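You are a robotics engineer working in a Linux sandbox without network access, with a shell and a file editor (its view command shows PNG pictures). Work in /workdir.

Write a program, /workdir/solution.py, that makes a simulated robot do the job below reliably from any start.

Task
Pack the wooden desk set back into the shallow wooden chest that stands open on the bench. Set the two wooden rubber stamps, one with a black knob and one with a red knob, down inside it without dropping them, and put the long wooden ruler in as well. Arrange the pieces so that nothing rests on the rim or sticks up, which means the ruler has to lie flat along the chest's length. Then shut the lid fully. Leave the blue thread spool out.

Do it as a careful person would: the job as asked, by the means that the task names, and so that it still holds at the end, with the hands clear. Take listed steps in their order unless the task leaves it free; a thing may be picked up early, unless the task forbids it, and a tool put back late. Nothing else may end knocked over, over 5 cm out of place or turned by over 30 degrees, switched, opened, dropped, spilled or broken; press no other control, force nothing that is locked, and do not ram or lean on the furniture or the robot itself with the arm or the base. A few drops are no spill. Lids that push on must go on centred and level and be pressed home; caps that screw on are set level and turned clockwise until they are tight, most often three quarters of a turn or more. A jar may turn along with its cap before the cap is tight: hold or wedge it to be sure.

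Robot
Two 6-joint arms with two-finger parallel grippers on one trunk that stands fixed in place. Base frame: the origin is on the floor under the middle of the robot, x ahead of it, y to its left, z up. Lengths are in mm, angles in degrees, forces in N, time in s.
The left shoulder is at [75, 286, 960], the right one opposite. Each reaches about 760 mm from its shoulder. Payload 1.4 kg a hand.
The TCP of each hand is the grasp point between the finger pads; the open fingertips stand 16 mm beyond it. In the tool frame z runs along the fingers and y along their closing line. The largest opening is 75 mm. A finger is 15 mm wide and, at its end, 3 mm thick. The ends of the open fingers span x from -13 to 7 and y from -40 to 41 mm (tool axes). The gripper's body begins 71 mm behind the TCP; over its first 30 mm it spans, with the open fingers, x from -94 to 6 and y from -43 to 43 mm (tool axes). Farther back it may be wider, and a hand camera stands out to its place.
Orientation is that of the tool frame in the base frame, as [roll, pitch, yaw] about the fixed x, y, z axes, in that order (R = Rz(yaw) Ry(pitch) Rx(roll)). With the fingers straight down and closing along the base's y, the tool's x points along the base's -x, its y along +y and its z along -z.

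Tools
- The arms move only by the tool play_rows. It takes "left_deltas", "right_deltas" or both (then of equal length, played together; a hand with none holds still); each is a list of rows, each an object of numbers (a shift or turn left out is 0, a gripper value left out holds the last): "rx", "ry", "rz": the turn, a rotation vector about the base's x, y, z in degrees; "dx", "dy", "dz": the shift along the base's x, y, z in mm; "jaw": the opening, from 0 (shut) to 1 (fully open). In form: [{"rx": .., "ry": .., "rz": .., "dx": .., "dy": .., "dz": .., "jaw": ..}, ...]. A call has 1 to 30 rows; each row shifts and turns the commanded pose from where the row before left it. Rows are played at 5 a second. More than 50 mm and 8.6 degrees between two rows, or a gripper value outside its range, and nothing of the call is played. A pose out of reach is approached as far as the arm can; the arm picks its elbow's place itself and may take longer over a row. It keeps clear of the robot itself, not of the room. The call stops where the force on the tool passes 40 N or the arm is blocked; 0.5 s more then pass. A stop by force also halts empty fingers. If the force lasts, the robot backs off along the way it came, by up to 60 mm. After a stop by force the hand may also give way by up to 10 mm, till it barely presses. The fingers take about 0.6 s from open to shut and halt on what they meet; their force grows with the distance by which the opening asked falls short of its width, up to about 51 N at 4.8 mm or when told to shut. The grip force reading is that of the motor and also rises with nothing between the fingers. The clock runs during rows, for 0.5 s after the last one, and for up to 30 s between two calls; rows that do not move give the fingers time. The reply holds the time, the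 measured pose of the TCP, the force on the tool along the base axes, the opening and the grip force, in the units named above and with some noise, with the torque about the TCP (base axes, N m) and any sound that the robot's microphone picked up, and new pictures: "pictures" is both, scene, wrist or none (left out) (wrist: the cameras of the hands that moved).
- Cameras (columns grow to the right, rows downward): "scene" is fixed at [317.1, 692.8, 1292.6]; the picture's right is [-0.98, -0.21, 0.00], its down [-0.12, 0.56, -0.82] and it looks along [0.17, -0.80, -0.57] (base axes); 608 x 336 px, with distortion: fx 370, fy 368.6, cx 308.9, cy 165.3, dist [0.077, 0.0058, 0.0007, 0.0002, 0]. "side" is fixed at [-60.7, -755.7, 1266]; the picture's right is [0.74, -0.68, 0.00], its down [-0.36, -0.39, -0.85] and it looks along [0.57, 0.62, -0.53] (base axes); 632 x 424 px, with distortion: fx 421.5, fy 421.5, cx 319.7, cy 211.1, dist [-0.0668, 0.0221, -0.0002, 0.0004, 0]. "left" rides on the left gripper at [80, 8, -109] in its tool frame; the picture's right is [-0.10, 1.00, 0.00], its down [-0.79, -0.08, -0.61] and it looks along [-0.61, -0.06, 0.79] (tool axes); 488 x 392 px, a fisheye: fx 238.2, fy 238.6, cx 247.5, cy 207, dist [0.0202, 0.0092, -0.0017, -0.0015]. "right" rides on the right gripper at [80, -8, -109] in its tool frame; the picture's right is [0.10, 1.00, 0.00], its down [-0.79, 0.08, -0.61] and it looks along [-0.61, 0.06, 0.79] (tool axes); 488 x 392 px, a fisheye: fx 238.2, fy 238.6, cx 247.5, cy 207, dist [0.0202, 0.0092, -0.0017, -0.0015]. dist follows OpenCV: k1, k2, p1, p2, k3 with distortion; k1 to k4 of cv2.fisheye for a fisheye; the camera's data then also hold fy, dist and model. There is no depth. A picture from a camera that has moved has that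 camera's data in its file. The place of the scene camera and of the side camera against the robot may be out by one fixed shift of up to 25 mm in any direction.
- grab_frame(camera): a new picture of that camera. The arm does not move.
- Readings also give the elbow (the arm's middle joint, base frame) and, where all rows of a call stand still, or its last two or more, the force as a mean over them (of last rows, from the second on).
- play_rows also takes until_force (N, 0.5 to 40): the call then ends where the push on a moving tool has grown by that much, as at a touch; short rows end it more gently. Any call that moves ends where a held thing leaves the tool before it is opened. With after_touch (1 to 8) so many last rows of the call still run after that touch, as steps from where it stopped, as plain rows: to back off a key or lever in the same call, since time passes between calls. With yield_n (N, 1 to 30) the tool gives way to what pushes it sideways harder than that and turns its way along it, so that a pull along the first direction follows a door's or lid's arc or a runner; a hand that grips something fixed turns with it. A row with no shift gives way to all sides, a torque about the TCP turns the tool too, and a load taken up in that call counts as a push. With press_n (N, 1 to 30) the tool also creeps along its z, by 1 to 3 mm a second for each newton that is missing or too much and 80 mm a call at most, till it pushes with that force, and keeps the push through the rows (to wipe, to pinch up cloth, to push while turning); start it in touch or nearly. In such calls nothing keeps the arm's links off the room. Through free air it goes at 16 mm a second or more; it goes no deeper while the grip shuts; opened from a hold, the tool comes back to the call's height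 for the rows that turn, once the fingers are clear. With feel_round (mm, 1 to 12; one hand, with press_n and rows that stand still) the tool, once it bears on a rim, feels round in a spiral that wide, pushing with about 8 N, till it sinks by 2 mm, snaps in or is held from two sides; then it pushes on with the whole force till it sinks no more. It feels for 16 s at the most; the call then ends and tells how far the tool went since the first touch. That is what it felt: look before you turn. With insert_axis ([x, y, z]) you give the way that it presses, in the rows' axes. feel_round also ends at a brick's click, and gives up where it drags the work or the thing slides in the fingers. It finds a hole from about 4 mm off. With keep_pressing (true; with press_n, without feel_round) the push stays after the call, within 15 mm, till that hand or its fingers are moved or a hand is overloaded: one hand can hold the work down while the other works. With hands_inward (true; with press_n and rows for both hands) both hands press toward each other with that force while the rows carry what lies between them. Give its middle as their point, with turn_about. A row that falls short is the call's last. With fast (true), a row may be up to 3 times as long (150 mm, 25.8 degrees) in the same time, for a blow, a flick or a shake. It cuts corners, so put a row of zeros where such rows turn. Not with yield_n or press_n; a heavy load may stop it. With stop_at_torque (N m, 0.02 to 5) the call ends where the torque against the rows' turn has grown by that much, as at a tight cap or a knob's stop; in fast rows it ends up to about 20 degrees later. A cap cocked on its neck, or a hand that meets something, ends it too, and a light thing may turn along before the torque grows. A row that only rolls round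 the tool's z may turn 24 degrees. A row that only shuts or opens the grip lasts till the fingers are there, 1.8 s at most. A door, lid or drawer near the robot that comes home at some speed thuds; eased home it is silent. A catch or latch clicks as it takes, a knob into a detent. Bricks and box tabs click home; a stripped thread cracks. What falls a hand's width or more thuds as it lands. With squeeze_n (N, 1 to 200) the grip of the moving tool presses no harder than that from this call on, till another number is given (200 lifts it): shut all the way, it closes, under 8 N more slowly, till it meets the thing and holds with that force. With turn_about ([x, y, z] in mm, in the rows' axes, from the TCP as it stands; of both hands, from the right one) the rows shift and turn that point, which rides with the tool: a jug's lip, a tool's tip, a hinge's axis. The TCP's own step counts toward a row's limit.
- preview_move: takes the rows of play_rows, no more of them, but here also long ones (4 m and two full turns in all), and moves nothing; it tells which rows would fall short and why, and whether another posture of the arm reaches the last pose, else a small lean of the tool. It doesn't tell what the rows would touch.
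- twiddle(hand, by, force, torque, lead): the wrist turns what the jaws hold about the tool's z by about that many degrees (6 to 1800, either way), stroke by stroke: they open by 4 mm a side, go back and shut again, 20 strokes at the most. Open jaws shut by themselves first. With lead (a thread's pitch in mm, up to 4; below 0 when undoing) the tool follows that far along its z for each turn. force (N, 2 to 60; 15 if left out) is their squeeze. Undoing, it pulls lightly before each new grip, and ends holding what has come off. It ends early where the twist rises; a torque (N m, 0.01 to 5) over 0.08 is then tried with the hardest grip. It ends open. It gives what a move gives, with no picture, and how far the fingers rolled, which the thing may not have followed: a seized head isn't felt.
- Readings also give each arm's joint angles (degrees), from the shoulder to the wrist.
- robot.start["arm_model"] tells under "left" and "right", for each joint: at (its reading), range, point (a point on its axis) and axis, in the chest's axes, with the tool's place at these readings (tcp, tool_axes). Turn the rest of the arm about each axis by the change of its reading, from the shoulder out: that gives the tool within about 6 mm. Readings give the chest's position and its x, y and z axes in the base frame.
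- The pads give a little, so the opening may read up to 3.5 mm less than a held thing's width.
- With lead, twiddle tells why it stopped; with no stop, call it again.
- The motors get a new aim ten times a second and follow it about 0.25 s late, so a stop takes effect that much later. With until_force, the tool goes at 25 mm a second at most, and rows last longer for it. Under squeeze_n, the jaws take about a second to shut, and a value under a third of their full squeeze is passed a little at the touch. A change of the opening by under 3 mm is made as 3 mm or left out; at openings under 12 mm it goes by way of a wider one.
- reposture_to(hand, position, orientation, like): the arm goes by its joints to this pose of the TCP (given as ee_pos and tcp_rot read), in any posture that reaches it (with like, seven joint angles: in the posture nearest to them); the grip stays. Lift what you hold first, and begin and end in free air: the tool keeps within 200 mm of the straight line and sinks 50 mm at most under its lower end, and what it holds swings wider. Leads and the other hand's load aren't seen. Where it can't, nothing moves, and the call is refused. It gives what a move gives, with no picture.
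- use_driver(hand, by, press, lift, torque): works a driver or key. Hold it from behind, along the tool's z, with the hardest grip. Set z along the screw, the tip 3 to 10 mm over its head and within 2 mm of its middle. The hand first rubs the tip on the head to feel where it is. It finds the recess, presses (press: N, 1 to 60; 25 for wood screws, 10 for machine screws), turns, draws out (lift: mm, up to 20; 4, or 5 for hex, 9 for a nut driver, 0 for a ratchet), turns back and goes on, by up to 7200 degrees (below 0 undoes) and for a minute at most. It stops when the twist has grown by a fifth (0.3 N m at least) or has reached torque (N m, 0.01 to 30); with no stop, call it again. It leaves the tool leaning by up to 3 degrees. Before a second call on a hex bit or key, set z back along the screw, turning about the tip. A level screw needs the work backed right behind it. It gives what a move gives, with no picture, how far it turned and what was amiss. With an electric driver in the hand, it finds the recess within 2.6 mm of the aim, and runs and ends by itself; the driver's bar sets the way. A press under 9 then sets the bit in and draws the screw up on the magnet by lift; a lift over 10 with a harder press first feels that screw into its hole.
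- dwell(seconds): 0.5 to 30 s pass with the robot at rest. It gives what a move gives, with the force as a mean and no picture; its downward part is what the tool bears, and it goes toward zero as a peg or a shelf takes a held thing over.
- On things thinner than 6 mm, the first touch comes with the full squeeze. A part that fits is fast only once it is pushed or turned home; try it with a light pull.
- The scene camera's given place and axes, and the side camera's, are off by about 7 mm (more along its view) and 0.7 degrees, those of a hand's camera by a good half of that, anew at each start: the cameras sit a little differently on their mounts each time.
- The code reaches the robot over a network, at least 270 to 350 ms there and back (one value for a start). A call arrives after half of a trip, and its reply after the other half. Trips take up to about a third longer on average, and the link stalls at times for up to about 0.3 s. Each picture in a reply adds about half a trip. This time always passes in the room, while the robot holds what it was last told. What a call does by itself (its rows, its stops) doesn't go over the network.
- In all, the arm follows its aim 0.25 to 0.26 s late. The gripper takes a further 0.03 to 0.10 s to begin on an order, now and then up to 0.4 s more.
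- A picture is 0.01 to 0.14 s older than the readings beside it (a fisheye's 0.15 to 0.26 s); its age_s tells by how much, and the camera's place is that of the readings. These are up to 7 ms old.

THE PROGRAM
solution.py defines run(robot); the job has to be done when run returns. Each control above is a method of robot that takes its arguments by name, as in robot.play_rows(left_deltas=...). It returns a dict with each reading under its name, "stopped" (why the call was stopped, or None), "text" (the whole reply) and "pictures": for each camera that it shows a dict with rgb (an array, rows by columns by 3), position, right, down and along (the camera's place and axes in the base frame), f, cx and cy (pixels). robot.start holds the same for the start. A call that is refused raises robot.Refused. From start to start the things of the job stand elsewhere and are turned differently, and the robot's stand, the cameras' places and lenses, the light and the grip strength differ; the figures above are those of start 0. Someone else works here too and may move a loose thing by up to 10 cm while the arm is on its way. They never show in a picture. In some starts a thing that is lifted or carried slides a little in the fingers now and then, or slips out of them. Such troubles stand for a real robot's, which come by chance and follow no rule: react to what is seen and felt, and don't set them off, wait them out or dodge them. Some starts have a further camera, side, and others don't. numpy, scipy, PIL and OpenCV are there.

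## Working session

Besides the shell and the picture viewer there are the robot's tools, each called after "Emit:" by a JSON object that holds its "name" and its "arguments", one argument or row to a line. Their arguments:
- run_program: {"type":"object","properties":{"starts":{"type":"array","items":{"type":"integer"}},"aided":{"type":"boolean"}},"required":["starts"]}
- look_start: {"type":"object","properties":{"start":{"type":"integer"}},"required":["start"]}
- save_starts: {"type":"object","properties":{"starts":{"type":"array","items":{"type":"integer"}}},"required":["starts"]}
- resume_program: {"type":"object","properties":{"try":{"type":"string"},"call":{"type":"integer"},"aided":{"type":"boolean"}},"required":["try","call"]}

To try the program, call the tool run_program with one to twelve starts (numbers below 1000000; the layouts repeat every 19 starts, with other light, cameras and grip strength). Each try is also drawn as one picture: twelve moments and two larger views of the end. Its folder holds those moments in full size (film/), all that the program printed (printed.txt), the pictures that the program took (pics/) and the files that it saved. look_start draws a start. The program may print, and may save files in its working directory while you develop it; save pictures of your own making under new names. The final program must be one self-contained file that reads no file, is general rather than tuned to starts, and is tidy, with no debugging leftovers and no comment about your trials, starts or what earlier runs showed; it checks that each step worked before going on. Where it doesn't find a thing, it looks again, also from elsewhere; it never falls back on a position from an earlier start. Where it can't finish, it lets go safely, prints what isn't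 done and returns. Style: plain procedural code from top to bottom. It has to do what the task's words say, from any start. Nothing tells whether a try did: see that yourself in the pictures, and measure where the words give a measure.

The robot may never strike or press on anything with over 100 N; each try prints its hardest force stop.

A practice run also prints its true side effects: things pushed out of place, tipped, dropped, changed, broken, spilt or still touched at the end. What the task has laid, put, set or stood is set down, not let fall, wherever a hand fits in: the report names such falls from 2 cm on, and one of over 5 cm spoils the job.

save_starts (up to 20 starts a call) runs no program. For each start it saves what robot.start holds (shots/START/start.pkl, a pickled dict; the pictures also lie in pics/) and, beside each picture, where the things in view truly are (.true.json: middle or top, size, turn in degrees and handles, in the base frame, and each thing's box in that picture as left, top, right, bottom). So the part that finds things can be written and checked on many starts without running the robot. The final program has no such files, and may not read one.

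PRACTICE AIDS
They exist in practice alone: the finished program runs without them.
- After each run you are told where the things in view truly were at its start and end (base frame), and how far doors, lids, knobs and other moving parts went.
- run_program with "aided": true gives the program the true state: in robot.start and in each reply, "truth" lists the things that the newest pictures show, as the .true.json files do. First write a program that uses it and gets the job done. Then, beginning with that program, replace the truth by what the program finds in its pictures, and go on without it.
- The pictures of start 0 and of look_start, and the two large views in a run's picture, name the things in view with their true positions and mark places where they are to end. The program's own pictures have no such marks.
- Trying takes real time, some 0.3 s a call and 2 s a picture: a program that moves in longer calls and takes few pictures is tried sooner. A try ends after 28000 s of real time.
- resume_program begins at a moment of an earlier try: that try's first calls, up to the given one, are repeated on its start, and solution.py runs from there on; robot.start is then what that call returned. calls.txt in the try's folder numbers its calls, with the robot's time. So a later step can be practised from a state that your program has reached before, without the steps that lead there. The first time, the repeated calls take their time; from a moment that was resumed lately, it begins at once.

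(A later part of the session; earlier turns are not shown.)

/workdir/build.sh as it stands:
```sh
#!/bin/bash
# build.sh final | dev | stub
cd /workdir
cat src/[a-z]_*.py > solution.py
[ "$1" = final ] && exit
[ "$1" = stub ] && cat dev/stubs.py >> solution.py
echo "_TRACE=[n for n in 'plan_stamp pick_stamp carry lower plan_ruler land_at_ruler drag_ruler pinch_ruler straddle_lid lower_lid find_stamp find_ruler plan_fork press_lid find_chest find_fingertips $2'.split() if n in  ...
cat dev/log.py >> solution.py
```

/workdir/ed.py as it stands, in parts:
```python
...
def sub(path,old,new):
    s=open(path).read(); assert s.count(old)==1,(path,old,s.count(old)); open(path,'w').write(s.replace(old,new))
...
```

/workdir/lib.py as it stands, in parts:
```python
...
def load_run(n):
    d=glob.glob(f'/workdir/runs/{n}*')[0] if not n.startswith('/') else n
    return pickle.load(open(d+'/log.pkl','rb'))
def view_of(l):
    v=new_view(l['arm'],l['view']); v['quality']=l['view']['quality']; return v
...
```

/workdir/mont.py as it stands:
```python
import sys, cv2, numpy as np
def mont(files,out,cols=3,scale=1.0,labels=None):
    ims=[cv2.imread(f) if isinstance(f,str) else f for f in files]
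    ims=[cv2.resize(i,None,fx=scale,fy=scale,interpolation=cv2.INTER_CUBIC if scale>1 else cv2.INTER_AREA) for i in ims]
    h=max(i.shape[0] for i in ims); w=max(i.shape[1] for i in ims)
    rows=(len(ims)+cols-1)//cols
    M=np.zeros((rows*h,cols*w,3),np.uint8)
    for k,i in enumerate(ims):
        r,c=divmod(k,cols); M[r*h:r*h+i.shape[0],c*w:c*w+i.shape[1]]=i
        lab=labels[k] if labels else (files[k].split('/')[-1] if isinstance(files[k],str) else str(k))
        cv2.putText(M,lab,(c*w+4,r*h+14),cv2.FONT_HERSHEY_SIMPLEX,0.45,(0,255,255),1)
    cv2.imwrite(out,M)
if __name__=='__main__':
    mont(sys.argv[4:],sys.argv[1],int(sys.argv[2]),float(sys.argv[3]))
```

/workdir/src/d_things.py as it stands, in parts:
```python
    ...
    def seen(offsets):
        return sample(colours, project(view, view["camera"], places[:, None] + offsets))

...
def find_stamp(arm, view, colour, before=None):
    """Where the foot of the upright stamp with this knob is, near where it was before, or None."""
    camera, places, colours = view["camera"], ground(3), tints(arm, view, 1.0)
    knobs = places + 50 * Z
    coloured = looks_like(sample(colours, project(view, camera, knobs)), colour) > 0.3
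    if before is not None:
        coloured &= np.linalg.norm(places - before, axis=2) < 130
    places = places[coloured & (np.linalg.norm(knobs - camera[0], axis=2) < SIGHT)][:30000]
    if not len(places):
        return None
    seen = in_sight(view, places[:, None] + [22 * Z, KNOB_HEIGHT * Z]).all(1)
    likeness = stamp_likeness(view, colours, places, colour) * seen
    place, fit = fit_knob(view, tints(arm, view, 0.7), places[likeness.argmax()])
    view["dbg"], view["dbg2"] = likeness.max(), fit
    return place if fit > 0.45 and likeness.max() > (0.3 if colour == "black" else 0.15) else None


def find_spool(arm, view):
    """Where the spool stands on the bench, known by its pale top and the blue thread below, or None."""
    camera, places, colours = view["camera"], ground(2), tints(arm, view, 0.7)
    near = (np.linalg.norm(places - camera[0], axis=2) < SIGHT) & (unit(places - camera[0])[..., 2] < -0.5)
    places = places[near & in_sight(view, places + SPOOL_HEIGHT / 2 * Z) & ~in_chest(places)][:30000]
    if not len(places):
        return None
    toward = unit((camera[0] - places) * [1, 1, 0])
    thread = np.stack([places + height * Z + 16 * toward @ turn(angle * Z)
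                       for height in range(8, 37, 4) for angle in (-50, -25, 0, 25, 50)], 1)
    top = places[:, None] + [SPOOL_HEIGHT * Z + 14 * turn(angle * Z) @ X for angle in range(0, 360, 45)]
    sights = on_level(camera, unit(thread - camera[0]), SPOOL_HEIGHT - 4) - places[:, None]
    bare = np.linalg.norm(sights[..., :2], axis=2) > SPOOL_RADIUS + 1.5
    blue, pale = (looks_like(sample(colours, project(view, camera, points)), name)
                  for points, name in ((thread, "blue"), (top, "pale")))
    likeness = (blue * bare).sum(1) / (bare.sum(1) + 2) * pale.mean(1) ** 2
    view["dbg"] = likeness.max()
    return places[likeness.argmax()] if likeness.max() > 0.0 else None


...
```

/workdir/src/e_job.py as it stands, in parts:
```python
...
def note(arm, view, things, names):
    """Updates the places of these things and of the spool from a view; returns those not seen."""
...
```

```bash
cd /workdir && cat src/e_job.py
```

```text
# ------------------------------------------------------------------ looking about

def obstacles(things, without=None):
    """The chest's walls and lid, the bounds of the free bench and the upright things, as boxes."""
    boxes = chest_boxes()
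    boxes[4] = ([0, WORK_END - 100, 0], [400, 100, 250], np.eye(3))
    boxes.append(([BACKREST + 50, 0, 0], [50, 1000, 450], np.eye(3)))
    for name in (*COLOURS, "spool"):
        if name != without and things[name] is not None:
            boxes.append((things[name], [17, 17, SPOOL_HEIGHT if name == "spool" else STAMP_HEIGHT], np.eye(3)))
    return boxes


def take_turn(arms, arm):
    """Clears the work area for this arm."""
    for other in arms.values():
        if other is not arm:
            park(other)


def look_at(arms, arm, x, y, height=210, swing=0, lean=5):
    """A view of a place from well above, or from as near to that as the arm gets."""
    take_turn(arms, arm)
    heading = heading_to(arm, np.array([x, y, 0.0]))
    for back in range(0, 400, 20):
        pos = np.array([x, y, height]) - back * turn(heading * Z) @ X
        rot = pointing(heading + swing, max(lean, min(back / 2, 20)))
        if strain(arm, pos, rot) < 0:
            break
    travel(arm, pos, rot, 15)
    view = look(arm)
    if view["quality"] < GOOD_MATCH and abs(y) < HALF_Y:
        find_chest(arm, view)
    return view


def seek_chest(arms, arm):
    """Looks ahead from one place after another till the chest is recognised."""
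    take_turn(arms, arm)
    rise(arm)
    for ahead, inward, lean in ((220, 150, 5), (260, 230, 15), (260, 30, 15), (300, 130, 25)):
        pos = arm["base"] + [ahead, -inward * np.sign(arm["base"][1]), 20]
        go(arm, *true_pose(arm, pos, pointing(0, lean), arm["errors"]), 20)
        view = look(arm)
        find_chest(arm, view)
        if view["quality"] > FAIR_MATCH:
            return
    raise Unfinished("the open chest is nowhere to be seen")


def get_bearings(arms, arm):
    """Learns the arm's errors from views of the whole chest, with the wrist turned between them."""
    side = np.sign(arm["base"][1])
    poses = ((-60, 120, 330, 0, 5), (-60, 200, 250, -50, 15), (-50, 150, 220, 0, 25))
    for _ in range(3):
        views = [look_at(arms, arm, x, y * side, height, swing * side, lean) for x, y, height, swing, lean in poses]
        if min(view["quality"] for view in views[1:]) > FAIR_MATCH:
            return
        seek_chest(arms, arm)
    raise Unfinished("the chest is not seen clearly enough")


def note(arm, view, things, names):
    """Updates the places of these things and of the spool from a view; returns those not seen."""
    spool, unseen = find_spool(arm, view), []
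    if spool is not None:
        things["spool"] = spool
    for name in names:
        seen = find_ruler(arm, view, things[name]) if name == "ruler" else find_stamp(arm, view, name, things[name])
        if seen is None:
            unseen.append(name)
        else:
            things[name] = seen
    return unseen


def survey(arms, things, names, lookouts):
    """Looks from one place after another till these things are seen; the rest count as lost."""
    for side, x, y in lookouts:
        if names:
            names = note(arms[side], look_at(arms, arms[side], x, y), things, names)
    things.update(dict.fromkeys(names))


def locate(arms, things, name):
    """Searches the bench and the chest for a thing whose place is not known."""
    if things[name] is None:
        survey(arms, things, [name], BENCH_LOOKOUTS[:1] + CHEST_LOOKOUTS + BENCH_LOOKOUTS[1:])
    if things[name] is None:
        raise Unfinished(f"the {name}{' stamp' * (name in COLOURS)} is nowhere to be seen")


def look_back(arm, things, name):
    """Lifts the hand and sees where the thing now is."""
    rise(arm)
    if note(arm, look(arm), things, [name]):
        things[name] = None


def still_there(arm, things, name, within=25):
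    """Looks again from close by; True if the thing is about where it was thought to be."""
    before = things[name]
    return not note(arm, look(arm), things, [name]) and np.linalg.norm(things[name] - before) < within


# ------------------------------------------------------------------ carrying

def safest(plans):
    """Of plans that each begin with their risk, the rest of the safest one; None if none can be done."""
    best = min(plans, key=lambda plan: plan[0], default=(np.inf,))
    return best[1:] if best[0] < np.inf else None


def grip(arm, width, squeeze):
    """Shuts the fingers; True if they hold something of this width."""
    set_jaw(arm, 0, 1, squeeze)
    play(arm, [{"dx": 0.0}] * 2)
    return abs(arm["gap"] - width) < 3.5


def lower(arm, pos, rot):
    """Lets the load down to a pose, against the joints' friction, till it is there or stands just above."""
    above = np.inf
    for _ in range(5):
        arrived = move(arm, pos - 2 * Z, rot, 4)
        before, above = above, tool_pose(arm)[0][2] - pos[2]
        if not arrived or above < 2.5 or before - 1.5 < above < 9:
            return


def line_up(arm, pos, rot):
    """Goes to a pose and checks on the chest from there, or if that is no good from higher up; True if it is known."""
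    if travel(arm, pos, rot) and look(arm)["quality"] > FAIR_MATCH:
        return True
    travel(arm, pos + [-40, 0, 130], rot, 20)
    view = look(arm)
    if view["quality"] < GOOD_MATCH:
        find_chest(arm, view)
    return view["quality"] > FAIR_MATCH and travel(arm, pos, rot)


def carry(arm, pos, rot, approach):
    """Brings the held thing to a pose by way of these offsets; failing that, back to where it was, and False."""
    width, home = arm["gap"], tool_pose(arm)
    ease_off(arm, 14)
    shift(arm, 40 * Z, 8)
    for _ in range(2):
        if line_up(arm, pos + approach[0], rot) and all(go(arm, pos + step, rot, 4.5, 12) for step in approach[1:]):
            lower(arm, pos, rot)
            return arm["gap"] > width - 8
        if arm["gap"] < width - 8:
            return False
    travel(arm, home[0] + 30 * Z, home[1])
    lower(arm, *home)
    return False


# ------------------------------------------------------------------ stamps

def knob_hold(arm, place, lean, boxes):
    """The risk and tool axes of the safest hold with this lean on a stamp that stands at this place."""
    hand, pos, heading = hand_points(STAMP_GAP), place + KNOB_HEIGHT * Z, heading_to(arm, place)
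    holds = [(swing, pointing(heading + swing, lean)) for swing in range(-75, 76, 15)]
    return min(((risk(arm, pos, rot, hand, boxes) + abs(swing) / 75 + lean / 30, rot) for swing, rot in holds),
               key=lambda hold: hold[0])


def plan_stamp(arms, things, colour):
    """The safest arm, axes at the pick, spot and axes there, or None. The spot may be a relay."""
    boxes, place = obstacles(things, colour), things[colour]
    taken = [things[c] for c in COLOURS if things[c] is not None]
    plans = []
    for arm, other in itertools.permutations(arms.values()):
        picks = {lean: knob_hold(arm, place, lean, boxes) for lean in STAMP_LEANS}
        leans = [lean for lean in STAMP_LEANS if picks[lean][0] < np.inf]
        for x, y in (*STAMP_SPOTS, *RELAY_SPOTS):
            spot = np.array([x, y, FLOOR])
            if not leans or any(np.linalg.norm(spot - stamp) < 80 for stamp in taken):
                continue
            onward = 0 if stamp_packed(spot) else 2 + min(knob_hold(other, spot, k, boxes)[0] for k in STAMP_LEANS)
            for lean in leans:
                put_risk, put = knob_hold(arm, spot, lean, boxes)
                plans.append((picks[lean][0] + put_risk + onward, arm, picks[lean][1], spot, put))
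    return safest(plans)


def pick_stamp(arm, things, colour, rot):
    """Closes in on the knob, looking again at each stage, and grips it; True if it is held."""
    set_jaw(arm, STAMP_GAP)
    if not travel(arm, things[colour] + (KNOB_HEIGHT + 90) * Z, rot):
        return False
    for height in (35, 0):
        if not still_there(arm, things, colour):
            return False
        pos = things[colour] + (KNOB_HEIGHT + height) * Z
        if not go(arm, np.r_[pos[:2], tool_pose(arm)[0][2]], rot, 4, 15) or not go(arm, pos, rot, 2.5, 15):
            return False
    if still_there(arm, things, colour):
        go(arm, things[colour] + KNOB_HEIGHT * Z, rot, 4, 15)
    return grip(arm, 2 * KNOB_RADIUS, 25)


def stamp_packed(place):
    return place is not None and in_chest(place) and place[0] > STAMP_SPOTS[0][0] - 20


def pack_stamp(arms, things, colour):
    for _ in range(8):
        locate(arms, things, colour)
        if stamp_packed(things[colour]):
            return
        plan = plan_stamp(arms, things, colour)
        if plan is None:
            things.update({colour: None, "spool": None})
            continue
        arm, pick, spot, put = plan
        take_turn(arms, arm)
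        if pick_stamp(arm, things, colour, pick):
            held_at = tool_pose(arm)[0][2] - things[colour][2]
            if carry(arm, spot + held_at * Z, put, ((0, 0, 30), (0, 0, 12))):
                things[colour] = spot
        set_jaw(arm, STAMP_GAP, 4)
        look_back(arm, things, colour)
    raise Unfinished(f"the {colour} stamp could not be set in its place")


# ------------------------------------------------------------------ ruler

def ruler_line(ruler):
    """Points along the middle of a ruler, which is given as x, y, z and heading."""
    return ruler[:3] + np.linspace(-0.5, 0.5, 25)[:, None] * RULER_LENGTH * (turn(ruler[3] * Z) @ X)


def pinch_pose(ruler, off, lean, roll=0.0):
    """The pose that has the fingertips at the edges of a ruler, off its middle by so much."""
    rot = pointing(ruler[3], lean, -roll)
    return ruler[:3] - off * turn(ruler[3] * Z) @ X - TIP * rot[:, 2], rot


def laying(x, roll):
    """Where the ruler is let go, at this x, when the hand is rolled toward the robot by so much."""
    return np.array([x, WALL - HALF_Y + END_ROOM + RULER_LENGTH / 2,
                     FLOOR + 3 + RULER_WIDTH / 2 * np.sin(np.radians(roll)), 90])


def plan_ruler(arm, things, drags):
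    """The safest place to take the ruler from, the hold on it, and x and roll for laying it, or None.

    The more often it has been drawn already, the sooner the place where it lies will do.
    """
    hand, narrow = hand_points(RULER_GAP), hand_points(RULER_WIDTH + 10)
    boxes, ruler = obstacles(things), things["ruler"]
    places = [(-2 - 10 * drags, 9, ruler)]
    for x, heading in itertools.product(range(-70, 51, 5), (90, 82, 75)):
        goal = np.array([x, DRAG_Y, 0, heading])
        outline = (goal[:3], [RULER_LENGTH / 2, RULER_WIDTH / 2, 3], turn(heading * Z))
        room = 25 if things["spool"] is None else clearance(things["spool"][None], [outline]) - SPOOL_RADIUS
        if room > 1:
            places.append((45 / room + np.linalg.norm((goal - ruler) * [1, 1, 0, 6]) / 40, 12, goal))
    plans = []
    for hold in RULER_HOLDS:
        put_risk, x, roll = min((risk(arm, *pinch_pose(laying(x, roll), *hold, roll), narrow, boxes) + roll / 15 + x / 50,
                                 x, roll) for x in range(-60, -15, 4) for roll in range(0, 31, 5))
        for effort, allowance, place in places:
            pick_risk = risk(arm, *pinch_pose(place, *hold), hand, boxes, allowance)
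            plans.append((pick_risk + put_risk + effort + hold[0] / 100, place, hold, x, roll))
    return safest(plans)


def land_at_ruler(arm, things, pose_at):
    """Closes in on the ruler and presses the fingertips down by it; False if it has moved meanwhile.

    The last bit is a swing about the shoulder, for the soft arm skids outward when it is sent straight down.
    """
    pos, rot = swung(arm, *pose_at(things["ruler"]), 20)
    if not travel(arm, pos + 58 * Z, rot):
        return False
    for within in (25, 8):
        if camera_pose(arm, arm["errors"])[0][2] > LOWEST_VIEW and not still_there(arm, things, "ruler", within):
            return False
        pose = pose_at(things["ruler"])
        arrived = go(arm, *swung(arm, *pose, 20), 3, 15)
    return arrived and all(move(arm, *swung(arm, *pose, -depth), 6) for depth in (4, 8))


def drag_pose(arm, ruler, beyond):
    """The least leaning pose in easy reach that has both fingertips so far beyond the ruler's middle line."""
    for lean in (25, 32, 38):
        rot = pointing(ruler[3] - 90, lean)
        pos = ruler[:3] + turn(ruler[3] * Z) @ [0, -beyond, 3] - TIP * rot[:, 2]
        if strain(arm, pos, rot) < -10:
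            break
    return pos, rot


def drag_ruler(arm, things, goal):
    """Draws the ruler over the bench: by its far edge where that does it, else with the fingertips on its top."""
    way = goal - things["ruler"]
    hooked = abs(way[1]) < 12 - way[0] and strain(arm, *drag_pose(arm, things["ruler"], HOOK_LANDING)) < 3
    set_jaw(arm, FULL_GAP)
    if not land_at_ruler(arm, things, lambda ruler: drag_pose(arm, ruler, hooked * HOOK_LANDING - 4)):
        return
    ruler, (pos, rot) = things["ruler"], tool_pose(arm)
    tip = (pos + TIP * rot[:, 2] - ruler[:3]) @ turn(ruler[3] * Z)
    if hooked:
        tip[1] = -HOOK_TOUCH
    poses = []
    for place in (ruler, goal):
        axes = turn((place[3] - ruler[3]) * Z) @ rot
        poses.append((place[:3] + turn(place[3] * Z) @ tip - TIP * axes[:, 2], axes))
    play(arm, rows_through(arm, poses, 6))
    ease_off(arm, 50)


def pinch_ruler(arm, things, hold):
    """Takes the ruler by its long edges; True if it is held."""
    set_jaw(arm, RULER_GAP)
    if not land_at_ruler(arm, things, lambda ruler: pinch_pose(ruler, *hold)):
        return False
    held = grip(arm, RULER_WIDTH - 1, 40)
    ease_off(arm, 30)
    return held


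def ruler_packed(ruler):
    return ruler is not None and in_chest(ruler_line(ruler)[1:-1]).all() and abs(ruler[3] - 90) < 20


def pack_ruler(arms, things):
    arm, drags = arms["right"], 0
    for _ in range(10):
        locate(arms, things, "ruler")
        if ruler_packed(things["ruler"]):
            return
        plan = plan_ruler(arm, things, drags)
        if plan is None:
            things.update(ruler=None, spool=None)
            continue
        place, hold, x, roll = plan
        take_turn(arms, arm)
        drags = 0 if place is things["ruler"] else drags + 1
        if drags:
            drag_ruler(arm, things, place)
            things["ruler"] = None
            continue
        if pinch_ruler(arm, things, hold):
            if carry(arm, *pinch_pose(laying(x, roll), *hold, roll), ((0, 25, 110), (0, 25, 60), (0, 0, 14))):
                things["ruler"] = laying(x, roll)
        set_jaw(arm, max(arm["gap"], RULER_WIDTH + 10), 3)
        look_back(arm, things, "ruler")
    raise Unfinished("the ruler could not be laid in the chest")


# ------------------------------------------------------------------ lid

def fork(rot, y, lid):
    """The place and opening at which the lid's free edge lies loosely between the fingers."""
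    inward, _, outward = turn(lid * Y).T
    along, bite = unit(rot[:, 2] * [1, 0, 1]), np.interp(lid, *np.transpose(BITES))
    side, across = np.sign(along @ outward), np.cross(along, Y)
    gap = (2 * LID_HALF[2] + SLACK + bite * abs(along @ outward)) / (along @ inward)
    corner = HINGE + turn(lid * Y) @ (LID_MIDDLE + LID_HALF * [-1, 0, side]) + y * Y
    return corner + bite * along - side * (gap - SLACK) / 2 * across - TIP * rot[:, 2], gap


def fork_on_rim(rot, y, gap, x):
    """The place at which the lower fingertip bears lightly on the front rim, at this x."""
    across = np.cross(unit(rot[:, 2] * [1, 0, 1]), Y)
    return np.array([x, y, RIM + 4]) + gap / 2 * across - TIP * rot[:, 2]


def plan_fork(arms):
    """The arm, tool axes and place along the lid that reach best through its whole swing."""
    plans = []
    for arm, lean, tilt, y in itertools.product(arms.values(), (37, 41, 45), (-10, -20), (70, 110, 150, 190)):
        side = np.sign(arm["base"][1])
        rot = turn(-lean * Y) @ pointing(-90 * side, tilt)
        path = [fork(rot, y * side, lid)[0] for lid in (LID_OPEN, 60, 45, 30, 15)]
        path += [path[0] + 55 * Z, fork_on_rim(rot, y * side, 60, -HALF_X - 16)]
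        plans.append((max(-8, *(strain(arm, pos, rot) for pos in path)) - lean / 2, arm, rot, y * side))
    return min(plans, key=lambda plan: plan[0])[1:]


def straddle_lid(arm, rot, y):
    """Brings the open fingers down on both sides of the lid's free edge; True if they got there."""
    set_jaw(arm, FULL_GAP)
    pos = fork(rot, y, LID_OPEN)[0] - 2 * X
    return (all(line_up(arm, pos + [back, 0, 70], rot) for back in (-60, -10))
            and go(arm, pos + 37 * Z, rot, 3, 12) and go(arm, pos, rot, 4, 10))


def lower_lid(arm, rot, y):
    """Swings the lid down between the fingers, then lets it slide off the lower one."""
    for lid in (88, 82, 76, 70, 62, 54, 46, 38, 30, 22, 15, 9, 5):
        pos, gap = fork(rot, y, lid)
        if gap > arm["gap"]:
            set_jaw(arm, gap, 1)
        move(arm, pos, rot, 10)
        set_jaw(arm, gap, 1)
    move(arm, fork_on_rim(rot, y, arm["gap"], 6 - HALF_X), rot, 2)
    shift(arm, [-42, 0, -10], 1.5)
    move(arm, tool_pose(arm)[0] + [18, 0, 8], turn(12 * Y) @ rot, 8)
    move(arm, np.array([34 - HALF_X, y, CLEAR_HEIGHT + 10]), turn(25 * Y) @ rot, 15)


def press_lid(arm, y):
    """Presses lightly on the lid near its free edge; returns how far above shut the fingers stop."""
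    top = np.array([-90, y, HINGE[2] + LID_MIDDLE[2] + LID_HALF[2]])
    rot = min((pointing(heading_to(arm, top), lean) for lean in (5, 15, 25)), key=lambda axes: strain(arm, top, axes))
    if not travel(arm, top - TIP * rot[:, 2] + 60 * Z, rot):
        raise Unfinished("the hand does not get over the lid to try it")
    set_jaw(arm, 20)
    move(arm, top - TIP * rot[:, 2] - 22 * Z, rot, 6)
    pos, rot = tool_pose(arm)
    shift(arm, 70 * Z)
    return (pos + TIP * rot[:, 2] - top)[2]


def shut_lid(arms):
    for _ in range(3):
        arm, rot, y = plan_fork(arms)
        take_turn(arms, arm)
        if straddle_lid(arm, rot, y):
            lower_lid(arm, rot, y)
            height = press_lid(arm, y)
            if height > 12:
                raise Unfinished("something keeps the lid from shutting")
            if height > -8:
                return
        shift(arm, [-40, 0, 60])
        get_bearings(arms, arm)
    raise Unfinished("the lid is still open")


# ------------------------------------------------------------------ the job

def pack(arms):
    """Puts the stamps and the ruler in, till a look into the chest shows all three in place."""
    things = dict.fromkeys((*COLOURS, "ruler", "spool"))
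    survey(arms, things, [*COLOURS, "ruler"], BENCH_LOOKOUTS)
    for _ in range(3):
        for colour in COLOURS:
            pack_stamp(arms, things, colour)
        pack_ruler(arms, things)
        survey(arms, things, [*COLOURS, "ruler"], CHEST_LOOKOUTS)
        if ruler_packed(things["ruler"]) and all(stamp_packed(things[colour]) for colour in COLOURS):
            return
    raise Unfinished("the pieces do not all lie in the chest")


def run(robot):
    arms = {side: new_arm(robot, side) for side in ("left", "right")}
    try:
        for side, arm in arms.items():
            view = new_view(arm, robot.start["pictures"][side])
            arm["tips_found"] = find_fingertips(arm, view)
            find_chest(arm, view)
            if view["quality"] < FAIR_MATCH:
                seek_chest(arms, arm)
        for arm in arms.values():
            get_bearings(arms, arm)
        pack(arms)
        shut_lid(arms)
        print("Done: the stamps and the ruler are in the chest, and its lid is shut.")
    except (Unfinished, robot.Refused) as reason:
        print(f"Not done: {reason}; the lid is not shut.")
    for arm in arms.values():
        park(arm)
```

```bash
cd /workdir && cat t73.py && ls runs | tail -30 && cat t74.py | head -50
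```

```text
from lib import *
import os
R=[]
for pre in sys.argv[1:]:
  for d in sorted(glob.glob(f'/workdir/runs/{pre}*')):
    D=load_run(d); s=''; t=time.time()
    for i,l in enumerate(D['looks']):
        if l['caller'] in('line_up',) or i<6: continue
        v=view_of(l); p=find_spool(l['arm'],v)
        if p is not None and v['dbg']>0.08:
            e=p[:2]-[-100,-565]; s+=' %s%d:%.2f(%d,%d)'%('FALSE'*int(np.linalg.norm(e)>50),i,v['dbg'],*e)
    print(os.path.basename(d)[-3:],s,'%.0fs'%(time.time()-t),flush=True)
019_start130
020_start117
021_start117
022_start117
022_start120
022_start124
022_start125
022_start127
022_start129
023_start125
023_start129
023_start131
023_start132
023_start133
023_start134
023_start135
023_start136
023_start144
023_start146
024_start144
025_start144
026_start125
026_start129
026_start134
026_start139
026_start144
026_start148
026_start153
026_start163
027_start125
from lib import *
ims=[]
for run,i in (('026_start125',6),('026_start144',6),('026_start129',6),('026_start153',6),('026_start139',6),('026_start125',24)):
    l=load_run(run)['looks'][i]; v=view_of(l); p=find_spool(l['arm'],v); im=bgr(v)
    if p is not None: dots(im,project(v,v['camera'],p+np.arange(0,45,11)[:,None]*Z),1,(0,0,255),24)
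    dots(im,project(v,v['camera'],np.array([-100,-565,0])+np.arange(0,45,11)[:,None]*Z),1,(0,255,0),16)
    print(run,i,p,v.get('dbg')); ims.append(im)
cv2.imwrite('v/a.png',np.vstack([np.hstack(ims[:3]),np.hstack(ims[3:])]))
```

```bash
cd /workdir && cat lib.py && cat dev/log.py && cat ed.py
```

```text
import glob,pickle,sys,time
for f in sorted(glob.glob('/workdir/src/[a-z]_*.py')): exec(compile(open(f).read(),f,'exec'))
from mont import mont
np.set_printoptions(linewidth=200,suppress=True,precision=1)
def bgr(pic,sc=1):
    i=np.ascontiguousarray(pic['rgb'][...,::-1])
    return cv2.resize(i,None,fx=sc,fy=sc,interpolation=cv2.INTER_CUBIC) if sc!=1 else i.copy()
def dots(i,uv,sc=1,col=(0,255,0),r=14):
    for u in np.reshape(uv,(-1,2)):
        if np.abs(u).max()<3000: cv2.circle(i,tuple((((u+.5)*sc-.5)*16).astype(int)),r,col,-1,cv2.LINE_AA,4)
    return i
def load_start(s): return pickle.load(open(f'/workdir/shots/{s}/start.pkl','rb'))
def chest_of(s):
    import json
    for f in glob.glob(f'/workdir/shots/{s}/pics/*.true.json'):
        d=json.load(open(f)); d=d if isinstance(d,list) else d.get('things',d.get('truth'))
        for t in d:
            if t['name']=='silverware chest': return np.array([*t['top'][:2],455.])

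class FakeRobot:
    def __init__(s,start): s.start=start
def load_run(n):
    d=glob.glob(f'/workdir/runs/{n}*')[0] if not n.startswith('/') else n
    return pickle.load(open(d+'/log.pkl','rb'))
def view_of(l):
    v=new_view(l['arm'],l['view']); v['quality']=l['view']['quality']; return v
def overlay(l,sc=1,lid=92,cam=None):
    v=view_of(l); i=bgr(v,sc); i=(255*(i/255)**0.7).astype(np.uint8)
    dots(i,visible_edges(v,cam or v['camera'])[1],sc,r=10); return i


# ---- development harness
import pickle as _pk, sys as _sys
_LOG=[]; _S={'truth':{}, 'c':None,'looks':[]}
np.set_printoptions(linewidth=200,suppress=True,precision=1)
def _digest(r):
    T=r.get('truth') if isinstance(r,dict) else None
    if not T: return
    t=_S['truth']
    for e in T:
        if e['name']=='silverware chest' and 'top' in e and _S['c'] is None: _S['c']=np.array([*e['top'][:2],455.])
    c=_S['c']; st=[e for e in T if e['name']=='rubber stamp']; _S['now']=set()
    for i,e in enumerate(st):
        p=np.array(e['centre'])-c
        if len(st)==2: n=COLOURS[i]
        else: n=min(COLOURS,key=lambda k:np.linalg.norm(t[k]['p']-p) if k in t else 1e9)
        t[n]=dict(p=p,yaw=e['yaw'],tilt=e['tilt'],foot=e['foot_top_z'][0]-455); _S['now'].add(n)
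    for e in T:
        if e['name']=='ruler': t['ruler']=dict(p=np.array(e['centre'])-c,yaw=e['yaw'],tilt=e['tilt'],foot=e['foot_top_z'][0]-455); _S['now'].add('ruler')
        if e['name']=='silverware chest lid': t['lid']=e['now']
        if e['name']=='silverware chest' and 'top' in e: t['chest']=(np.array(e['top'][:2])-c[:2],e['yaw'])
def _state():
    t=_S['truth']
    return ' '.join('%s(%d,%d,%d y%d t%d)'%(n[:2],*t[n]['p'][:2],t[n]['foot'],t[n]['yaw'],t[n]['tilt']) for n in('black','red','ruler') if n in t)+(' lid %s'%t['lid'] if 'lid' in t else '')+(' CHEST %s %s'%t['chest'] if 'chest' in t and (np.abs(t['chest'][0]).max()>0 or t['chest'][1]!=-90) else '')
class _Robot:
    def __init__(s,r): s.r=r; s.start=r.start; s.Refused=r.Refused; _digest(r.start); s.n=0
    def __getattr__(s,name):
        def f(**k):
            r=getattr(s.r,name)(**k); s.n+=1; _digest(r); _S['t']=r.get('t',_S.get('t')); _S['n']=s.n
            if r.get('stopped'): _p('STOP',r['stopped'][8:90],_state())
            _watch()
            for l in r.get('text','').split('\n'):
                if 'heard' in l: _p('HEARD',l[l.index('heard'):][:80])
                elif ':' not in l[:24] and 'joints allow' not in l and 'picture' not in l and 'stopped' not in l and l.strip(): _p('NOTE',l[:170])
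            _LOG.append((name,k,{a:b for a,b in r.items() if a!='pictures'}))
            return r
        return f
_OUT=[]
def _watch():
    t=_S['truth']; old=_S.setdefault('old',{})
    for n in('black','red','ruler'):
        if n in t:
            o=old.get(n); old[n]=t[n]
            if o and o['foot']<15 and t[n]['foot']<15 and np.linalg.norm(o['p']-t[n]['p'])>15: _p('MOVED',n,o['p'][:2],t[n]['p'][:2],t[n]['yaw'])
            if o and t[n]['tilt']>14 and abs(o['tilt']-t[n]['tilt'])>6 and n!='ruler': _p('TILT',n,t[n]['tilt'])
def _p(*a): _OUT.append('[%s %s] '%(_S.get('n',0),_S.get('t',0))+' '.join(str(x) for x in a))
def _short(x):
    if isinstance(x,dict): return x['side'] if 'side' in x else ('%.2f/%.2f'%(x.get('dbg',0),x.get('dbg2',0)) if 'rgb' in x else '')
    if isinstance(x,np.ndarray): return str(x) if x.ndim==1 else 'R'
    if isinstance(x,(list,tuple)): return '('+','.join(_short(y) for y in x)+')' if len(x)<8 else '..'
    if isinstance(x,float): return '%.1f'%x
    return '' if callable(x) else str(x)
def _trace(name):
    f=globals()[name]
    def g(*a,**k):
        r=f(*a,**k); arm=a[0] if isinstance(a[0],dict) and 'side' in a[0] else None
        _p(name,*[_short(x) for x in a if not isinstance(x,list)],'->',_short(r),('at %s gap %s'%(tool_pose(arm)[0],arm['gap'])) if arm and 'find' not in name else ''); return r
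    globals()[name]=g
_look=look
def look(arm,*a,**k):
    p0=tool_pose(arm)[0]; v=_look(arm,*a,**k); p1=tool_pose(arm)[0]
    _S['looks'].append(dict(n=_S['n'],arm={k:v for k,v in arm.items() if k!='robot'},view={k:x for k,x in v.items() if k in('rgb','f','fy','cx','cy','dist','camera','quality')},truth={k:x for k,x in _S['truth'].items()},caller=_sys._getframe(1).f_code.co_name))
    _p('  look#%d'%(len(_S['looks'])-1),arm['side'],p1,'q %.2f'%v['quality'],'inn',p1-p0,'gap',arm['gap'],_state()); return v
_go=go
def go(arm,pos,rot,*a,**k):
    n=_S.get('n',0); r=_go(arm,pos,rot,*a,**k); p,R=tool_pose(arm)
    _p('    go',pos,r,'calls',_S.get('n',0)-n,'err',p-pos,turn_vector(R@rot.T)); return r
for _n in _TRACE: _trace(_n)
_run=run
def run(robot):
    try: _run(_Robot(robot))
    finally:
        _p('END',_state()); open('trace.txt','w').write('\n'.join(_OUT)+'\n')
        _pk.dump(dict(log=_LOG,looks=_S['looks'],c=_S['c']),open('log.pkl','wb'))
        print('t',_S.get('t'),'calls',_S.get('n'),'looks',len(_S['looks']),[l[:110] for l in _OUT if any(w in l for w in('STOP','HEARD','NOTE','MOVED','TILT'))][:8])
import re
def sub(path,old,new):
    s=open(path).read(); assert s.count(old)==1,(path,old,s.count(old)); open(path,'w').write(s.replace(old,new))
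def fn(path,name,new):
    s=open(path).read(); m=re.search(r'^def %s\(.*?(?=^\n\n(?:def |# ---|class )|\Z)'%name,s,re.S|re.M); assert m,name
    open(path,'w').write(s[:m.start()]+new.lstrip('\n')+s[m.end():])
A,B,C,D,E=('src/'+n+'.py' for n in('a_core','b_find','c_move','d_things','e_job'))
```

```bash
cd /workdir && cat > /tmp/e.py <<'EOF'
from ed import *
sub(D,'''    """Where the spool stands on the bench, known by its pale top and the blue thread below, or None."""''',
'''    """The place on the bench that looks most like the spool, a pale top over blue thread, and how much it does."""''')
sub(D,'''    if not len(places):
        return None
    toward =''','''    if not len(places):
        return None, 0.0
    toward =''')
sub(D,'''    view["dbg"] = likeness.max()
    return places[likeness.argmax()] if likeness.max() > 0.0 else None''','''    return places[likeness.argmax()], likeness.max()''')
sub(E,'''    """Updates the places of these things and of the spool from a view; returns those not seen."""
    spool, unseen = find_spool(arm, view), []
    if spool is not None:
        things["spool"] = spool
''','''    """Updates the places of these things from a view, and the spool's if it shows better; returns those not seen."""
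    spool, likeness = find_spool(arm, view)
    if likeness > (0.06 if things["spool"] is None else min(things["spool likeness"], 0.55)):
        things.update({"spool": spool, "spool likeness": likeness})
    unseen = []
''')
EOF
python /tmp/e.py; cat > t73.py <<'EOF'
from lib import *
import os
from multiprocessing import Pool
def f(d):
    D=load_run(d); s=''; t=time.time(); things={'spool':None}
    for i,l in enumerate(D['looks']):
        if l['caller'] in('line_up',) or i<6: continue
        v=view_of(l); b=things['spool']; note(l['arm'],v,things,[])
        if things['spool'] is not b:
            e=things['spool'][:2]-[-100,-565]; s+=' %s%d:%.2f(%d,%d)'%('FALSE'*int(np.linalg.norm(e)>50),i,things['spool likeness'],*e)
    return os.path.basename(d)+s
ds=[d for pre in sys.argv[1:] for d in sorted(glob.glob(f'/workdir/runs/{pre}*')) if os.path.exists(d+'/log.pkl')]
with Pool(4) as p:
    for s in p.imap(f,ds): print(s,flush=True)
EOF
nproc; python t73.py 022 023 026
```

```text
2
022_start117 12:0.45(3,-6) 13:0.65(1,-4) 14:0.73(1,-4)
022_start120 6:0.14(-3,-12) 7:0.59(7,-8) 12:0.55(7,-10) 13:0.71(3,-12)
022_start124 6:0.12(3,-6) 12:0.61(-1,-6) 13:0.69(3,-2) 14:0.81(3,-6) 26:0.65(-5,-4)
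022_start125 6:0.08(-7,-8) 14:0.35(5,6) 26:0.43(7,0) 28:0.50(9,-8)
022_start127 6:0.12(-5,-8) 12:0.35(-1,-8) 13:0.66(1,-4) 14:0.69(-1,-8)
022_start129 6:0.11(5,-4) 7:0.18(13,14) 12:0.54(5,-8) 13:0.68(3,-6) 14:0.74(3,-6)
023_start125 13:0.72(-5,-6) 14:0.79(-5,-6) 25:0.68(3,-6) 27:0.55(-1,-8) 29:0.78(-9,-2) 38:0.56(3,-10)
023_start129 6:0.12(-3,-10) 7:0.12(21,8) 12:0.53(3,-10) 13:0.70(3,-6) 14:0.74(3,-6)
023_start131 12:0.41(5,-4) 13:0.62(1,-8) 14:0.72(5,-4)
023_start132 6:0.15(-3,-10) 12:0.41(-1,-8) 13:0.62(3,-4) 14:0.71(3,-4)
023_start133 6:0.17(-1,-8) 12:0.40(5,-4) 13:0.61(-1,-6) 14:0.71(1,-6)
023_start134 6:0.07(7,-4)
023_start135 6:0.11(-5,-8) 17:0.47(5,-4) 18:0.67(3,-4) 19:0.75(5,-8) 31:0.71(-3,-6)
023_start136 6:0.13(-5,-8) 12:0.39(-3,-8) 13:0.60(1,-4) 14:0.69(-1,-8)
023_start144 6:0.08(5,-6) 12:0.66(-5,-8) 13:0.75(-3,-8) 25:0.66(3,-6) 29:0.55(15,-12) 32:0.61(15,-8) 35:0.58(23,-12) 46:0.58(1,-4)
023_start146 6:0.09(-7,-8) 12:0.34(3,-4) 13:0.55(-1,-6) 14:0.68(-1,-6)
026_start125 6:0.06(5,-4) 14:0.35(7,8) 25:0.51(7,-2) 27:0.55(5,-6)
026_start129 6:0.16(-3,-10) 12:0.53(5,-8) 13:0.71(3,-6) 14:0.76(3,-8)
026_start134 6:0.11(5,-4) 13:0.51(5,-4) 14:0.60(3,-2) 15:0.71(3,-2) 30:0.63(3,-2)
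026_start139 6:0.16(-1,-12) 7:0.69(5,-6) 12:0.66(5,-8) 13:0.79(5,-10)
026_start144 12:0.68(-3,-6) 13:0.74(-3,-4) 25:0.63(-5,-4) 26:0.79(-1,-4)
026_start148 12:0.51(1,-10) 13:0.61(3,-6) 14:0.73(-1,-10)
026_start153 6:0.07(5,-6) 28:0.22(-3,-10) 29:0.59(1,-8)
026_start163 6:0.12(-3,-10) 12:0.57(-3,-8) 13:0.73(-3,-4) 25:0.66(1,-6)
```

```bash
cd /workdir && sed -i 's/min(things\["spool likeness"\], 0.55)/min(things["spool likeness"], 0.65)/' src/e_job.py && ./build.sh dev && python -c "import ast;ast.parse(open('solution.py').read())" && cp -r src src_old_028 && cat t70.py
```

```text
from lib import *
import re,os
for pre in sys.argv[1:]:
  for d in sorted(glob.glob(f'/workdir/runs/{pre}*')):
    if not os.path.exists(d+'/log.pkl'): continue
    D=load_run(d); T=open(d+'/trace.txt').read().split('\n'); out=[]; n0=0
    for l in T:
        m=re.match(r'\[(\d+) [\d.]+\] (plan_ruler|pinch_ruler|drag_ruler) (.*)',l)
        if not m: continue
        n=int(m[1])
        if m[2]=='plan_ruler':
            g=re.search(r'\(\[(.*?)\],\((\d+),(\d+)\)',m[3]); n0=n
            if not g: out.append('noplan'); continue
            place=np.array(g[1].split(),float); hold=(int(g[2]),int(g[3]))
            lk=[x for x in D['looks'] if x['arm']['side']=='right' and x['n']<=n][-1]
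            st=strain(lk['arm'],*pinch_pose(place,*hold))
        else:
            tr=[x for x in D['looks'] if x['n']>=n][0]['truth']['ruler']
            out.append(('P s%.0f n%d %s'%(st,n-n0,'ok' if 'True' in m[3] else 'FAIL')) if m[2]=='pinch_ruler' else 'D(%d,%d s%.0f)>(%d,%d,%d)'%(place[0],place[3],st,*tr['p'][:2],tr['yaw']%180))
    print(os.path.basename(d),int(d.split('start')[-1])%19,' | '.join(out))
```

Emit:
{"name": "run_program", "arguments": {
  "starts": [174,165,154,158,182,167,172,176],
  "aided": true
}}

```text
start 174: the program ran to its end; ended at 434 s after 192 calls; force stops 0; side effects: none; picture: runs/028_start174/film.png
truly, at the start (base frame, mm): rubber stamp middle [440.0, -240.0, 492.0], turned -90.0 degrees; silverware chest top [540.0, 85.0, 468.0], turned -90.0 degrees; rubber stamp middle [440.0, -360.0, 492.0], turned -90.0 degrees; ruler middle [540.0, -340.0, 456.0], turned -90.0 degrees; silverware chest lid middle [693.0, 85.0, 681.0], turned to 92.0 degrees (shut 0.0, open 92.0)
truly, at the end (base frame, mm): rubber stamp middle [595.0, -77.0, 504.0], turned -91.0 degrees; silverware chest top [540.0, 85.0, 468.0], turned -90.0 degrees; rubber stamp middle [600.0, 246.0, 504.0], turned -3.0 degrees; ruler middle [526.0, 35.0, 468.0], turned -89.0 degrees; silverware chest lid middle [540.0, 85.0, 555.0], turned to -0.0 degrees (shut 0.0, open 92.0)
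truly, parts that move: silverware chest lid turns from 0 (shut) to 92 (open) degrees: 92 at the start, -0 to 92 on the way, -0 at the end; box corner sash lock turns from 0 (shut) to 80 (open) degrees: -0 at the start, -0 to -0 on the way, -0 at the end
Done: the stamps and the ruler are in the chest, and its lid is shut.
t 433.4 calls 192 looks 32 ['[101 235.5] MOVED ruler [   0. -425.] [ -42. -412.] -91.0', '[184 410.6] HEARD heard: thud']

start 165: the program ran to its end; ended at 428 s after 185 calls; force stops 0; side effects: none; picture: runs/028_start165/film.png
truly, at the start (base frame, mm): rubber stamp middle [440.0, -240.0, 492.0], turned -90.0 degrees; silverware chest top [540.0, 85.0, 468.0], turned -90.0 degrees; rubber stamp middle [440.0, -360.0, 492.0], turned -90.0 degrees; ruler middle [540.0, -340.0, 456.0], turned -90.0 degrees; silverware chest lid middle [693.0, 85.0, 681.0], turned to 92.0 degrees (shut 0.0, open 92.0)
truly, at the end (base frame, mm): rubber stamp middle [593.0, -76.0, 504.0], turned -91.0 degrees; silverware chest top [540.0, 85.0, 468.0], turned -90.0 degrees; rubber stamp middle [598.0, 153.0, 504.0], turned -56.0 degrees; ruler middle [517.0, 35.0, 468.0], turned -89.0 degrees; silverware chest lid middle [540.0, 85.0, 555.0], turned to -0.0 degrees (shut 0.0, open 92.0)
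truly, parts that move: silverware chest lid turns from 0 (shut) to 92 (open) degrees: 92 at the start, -0 to 92 on the way, -0 at the end; box corner sash lock turns from 0 (shut) to 80 (open) degrees: -0 at the start, -0 to -0 on the way, -0 at the end
Done: the stamps and the ruler are in the chest, and its lid is shut.
t 427.5 calls 185 looks 31 ['[100 235.6] MOVED ruler [   0. -425.] [ -44. -415.] -91.0']

start 154: the program ran to its end; ended at 515 s after 231 calls; force stops 0; side effects: none; picture: runs/028_start154/film.png
truly, at the start (base frame, mm): rubber stamp middle [440.0, -140.0, 492.0], turned -90.0 degrees; silverware chest top [540.0, 185.0, 468.0], turned -90.0 degrees; rubber stamp middle [440.0, -260.0, 492.0], turned -90.0 degrees; ruler middle [540.0, -240.0, 456.0], turned -90.0 degrees; silverware chest lid middle [693.0, 185.0, 681.0], turned to 92.0 degrees (shut 0.0, open 92.0)
truly, at the end (base frame, mm): rubber stamp middle [594.0, 254.0, 504.0], turned -76.0 degrees; silverware chest top [540.0, 185.0, 468.0], turned -90.0 degrees; rubber stamp middle [599.0, 343.0, 504.0], turned -50.0 degrees; ruler middle [527.0, 132.0, 468.0], turned -90.0 degrees; silverware chest lid middle [540.0, 185.0, 555.0], turned to -0.0 degrees (shut 0.0, open 92.0)
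truly, parts that move: silverware chest lid turns from 0 (shut) to 92 (open) degrees: 92 at the start, -0 to 92 on the way, -0 at the end; box corner sash lock turns from 0 (shut) to 80 (open) degrees: -0 at the start, -0 to -0 on the way, -0 at the end
Done: the stamps and the ruler are in the chest, and its lid is shut.
t 515.2 calls 231 looks 41 ['[127 280.9] MOVED ruler [   0. -425.] [ -10. -404.] -91.0', '[144 320.3] MOVED ruler [ -14. -401.] [ -35. -400.] -91.0']

start 158: the program ran to its end; ended at 349 s after 159 calls; force stops 0; side effects: none; picture: runs/028_start158/film.png
truly, at the start (base frame, mm): rubber stamp middle [340.0, -340.0, 492.0], turned -90.0 degrees; silverware chest top [440.0, -15.0, 468.0], turned -90.0 degrees; rubber stamp middle [340.0, -460.0, 492.0], turned -90.0 degrees; ruler middle [440.0, -440.0, 456.0], turned -90.0 degrees; silverware chest lid middle [593.0, -15.0, 681.0], turned to 92.0 degrees (shut 0.0, open 92.0)
truly, at the end (base frame, mm): rubber stamp middle [494.0, -88.0, 504.0], turned -69.0 degrees; silverware chest top [440.0, -15.0, 468.0], turned -90.0 degrees; rubber stamp middle [494.0, 51.0, 504.0], turned -19.0 degrees; ruler middle [389.0, -73.0, 468.0], turned -91.0 degrees; silverware chest lid middle [440.0, -15.0, 555.0], turned to -0.0 degrees (shut 0.0, open 92.0)
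truly, parts that move: silverware chest lid turns from 0 (shut) to 92 (open) degrees: 92 at the start, -0 to 92 on the way, -0 at the end; box corner sash lock turns from 0 (shut) to 80 (open) degrees: -0 at the start, -0 to -0 on the way, -0 at the end
Done: the stamps and the ruler are in the chest, and its lid is shut.
t 349.3 calls 159 looks 27 ['[69 159.6] MOVED ruler [   0. -425.] [  24. -398.] -97.0', '[151 326.5] HEARD heard: thud']

start 182: the program ran to its end; ended at 547 s after 219 calls; force stops 0; side effects: none; picture: runs/028_start182/film.png
truly, at the start (base frame, mm): rubber stamp middle [440.0, -140.0, 492.0], turned -90.0 degrees; silverware chest top [540.0, 185.0, 468.0], turned -90.0 degrees; rubber stamp middle [440.0, -260.0, 492.0], turned -90.0 degrees; ruler middle [540.0, -240.0, 456.0], turned -90.0 degrees; silverware chest lid middle [693.0, 185.0, 681.0], turned to 92.0 degrees (shut 0.0, open 92.0)
truly, at the end (base frame, mm): rubber stamp middle [596.0, 120.0, 504.0], turned -74.0 degrees; silverware chest top [540.0, 185.0, 468.0], turned -90.0 degrees; rubber stamp middle [596.0, 258.0, 504.0], turned -45.0 degrees; ruler middle [499.0, 119.0, 468.0], turned -89.0 degrees; silverware chest lid middle [540.0, 185.0, 555.0], turned to -0.0 degrees (shut 0.0, open 92.0)
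truly, parts that move: silverware chest lid turns from 0 (shut) to 92 (open) degrees: 92 at the start, -0 to 92 on the way, -0 at the end; box corner sash lock turns from 0 (shut) to 80 (open) degrees: -0 at the start, -0 to -0 on the way, -0 at the end
Done: the stamps and the ruler are in the chest, and its lid is shut.
t 547.0 calls 219 looks 38 ['[101 249.3] MOVED ruler [   0. -425.] [ -28. -415.] -94.0', '[211 523.2] HEARD heard: thud']

start 167: the program ran to its end; ended at 309 s after 139 calls; force stops 0; side effects: none; picture: runs/028_start167/film.png
truly, at the start (base frame, mm): rubber stamp middle [340.0, -240.0, 492.0], turned -90.0 degrees; silverware chest top [440.0, 85.0, 468.0], turned -90.0 degrees; rubber stamp middle [340.0, -360.0, 492.0], turned -90.0 degrees; ruler middle [440.0, -340.0, 456.0], turned -90.0 degrees; silverware chest lid middle [593.0, 85.0, 681.0], turned to 92.0 degrees (shut 0.0, open 92.0)
truly, at the end (base frame, mm): rubber stamp middle [496.0, 12.0, 504.0], turned -95.0 degrees; silverware chest top [440.0, 85.0, 468.0], turned -90.0 degrees; rubber stamp middle [497.0, -75.0, 504.0], turned -93.0 degrees; ruler middle [391.0, 35.0, 468.0], turned -90.0 degrees; silverware chest lid middle [440.0, 85.0, 555.0], turned to -0.0 degrees (shut 0.0, open 92.0)
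truly, parts that move: silverware chest lid turns from 0 (shut) to 92 (open) degrees: 92 at the start, -0 to 92 on the way, -0 at the end; box corner sash lock turns from 0 (shut) to 80 (open) degrees: -0 at the start, -0 to -0 on the way, -0 at the end
Done: the stamps and the ruler are in the chest, and its lid is shut.
t 308.5 calls 139 looks 24 ['[131 285.6] HEARD heard: thud']

start 172: the program ran to its end; ended at 485 s after 212 calls; force stops 0; side effects: none; picture: runs/028_start172/film.png
truly, at the start (base frame, mm): rubber stamp middle [440.0, -140.0, 492.0], turned -90.0 degrees; silverware chest top [540.0, 185.0, 468.0], turned -90.0 degrees; rubber stamp middle [440.0, -260.0, 492.0], turned -90.0 degrees; ruler middle [540.0, -240.0, 456.0], turned -90.0 degrees; silverware chest lid middle [693.0, 185.0, 681.0], turned to 92.0 degrees (shut 0.0, open 92.0)
truly, at the end (base frame, mm): rubber stamp middle [596.0, 120.0, 504.0], turned -77.0 degrees; silverware chest top [540.0, 185.0, 468.0], turned -90.0 degrees; rubber stamp middle [593.0, 256.0, 504.0], turned -57.0 degrees; ruler middle [517.0, 136.0, 468.0], turned -88.0 degrees; silverware chest lid middle [540.0, 185.0, 555.0], turned to -0.0 degrees (shut 0.0, open 92.0)
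truly, parts that move: silverware chest lid turns from 0 (shut) to 92 (open) degrees: 92 at the start, -0 to 92 on the way, -0 at the end; box corner sash lock turns from 0 (shut) to 80 (open) degrees: -0 at the start, -0 to -0 on the way, -0 at the end
Done: the stamps and the ruler are in the chest, and its lid is shut.
t 484.9 calls 212 looks 37 []

start 176: the program ran to its end; ended at 313 s after 139 calls; force stops 0; side effects: none; picture: runs/028_start176/film.png
truly, at the start (base frame, mm): rubber stamp middle [340.0, -290.0, 492.0], turned -90.0 degrees; silverware chest top [440.0, 35.0, 468.0], turned -90.0 degrees; rubber stamp middle [340.0, -410.0, 492.0], turned -90.0 degrees; ruler middle [440.0, -390.0, 456.0], turned -90.0 degrees; silverware chest lid middle [593.0, 35.0, 681.0], turned to 92.0 degrees (shut 0.0, open 92.0)
truly, at the end (base frame, mm): rubber stamp middle [501.0, -35.0, 504.0], turned -75.0 degrees; silverware chest top [440.0, 35.0, 468.0], turned -90.0 degrees; rubber stamp middle [494.0, -126.0, 504.0], turned -76.0 degrees; ruler middle [390.0, -15.0, 468.0], turned -91.0 degrees; silverware chest lid middle [440.0, 35.0, 555.0], turned to -0.0 degrees (shut 0.0, open 92.0)
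truly, parts that move: silverware chest lid turns from 0 (shut) to 92 (open) degrees: 92 at the start, -0 to 92 on the way, -0 at the end; box corner sash lock turns from 0 (shut) to 80 (open) degrees: -0 at the start, -0 to -0 on the way, -0 at the end; box corner window crank turns from 0 (shut) to 2160 (open) degrees: -0 at the start, -0 to -0 on the way, -0 at the end
Done: the stamps and the ruler are in the chest, and its lid is shut.
t 312.6 calls 139 looks 24 ['[131 289.9] HEARD heard: thud']
```

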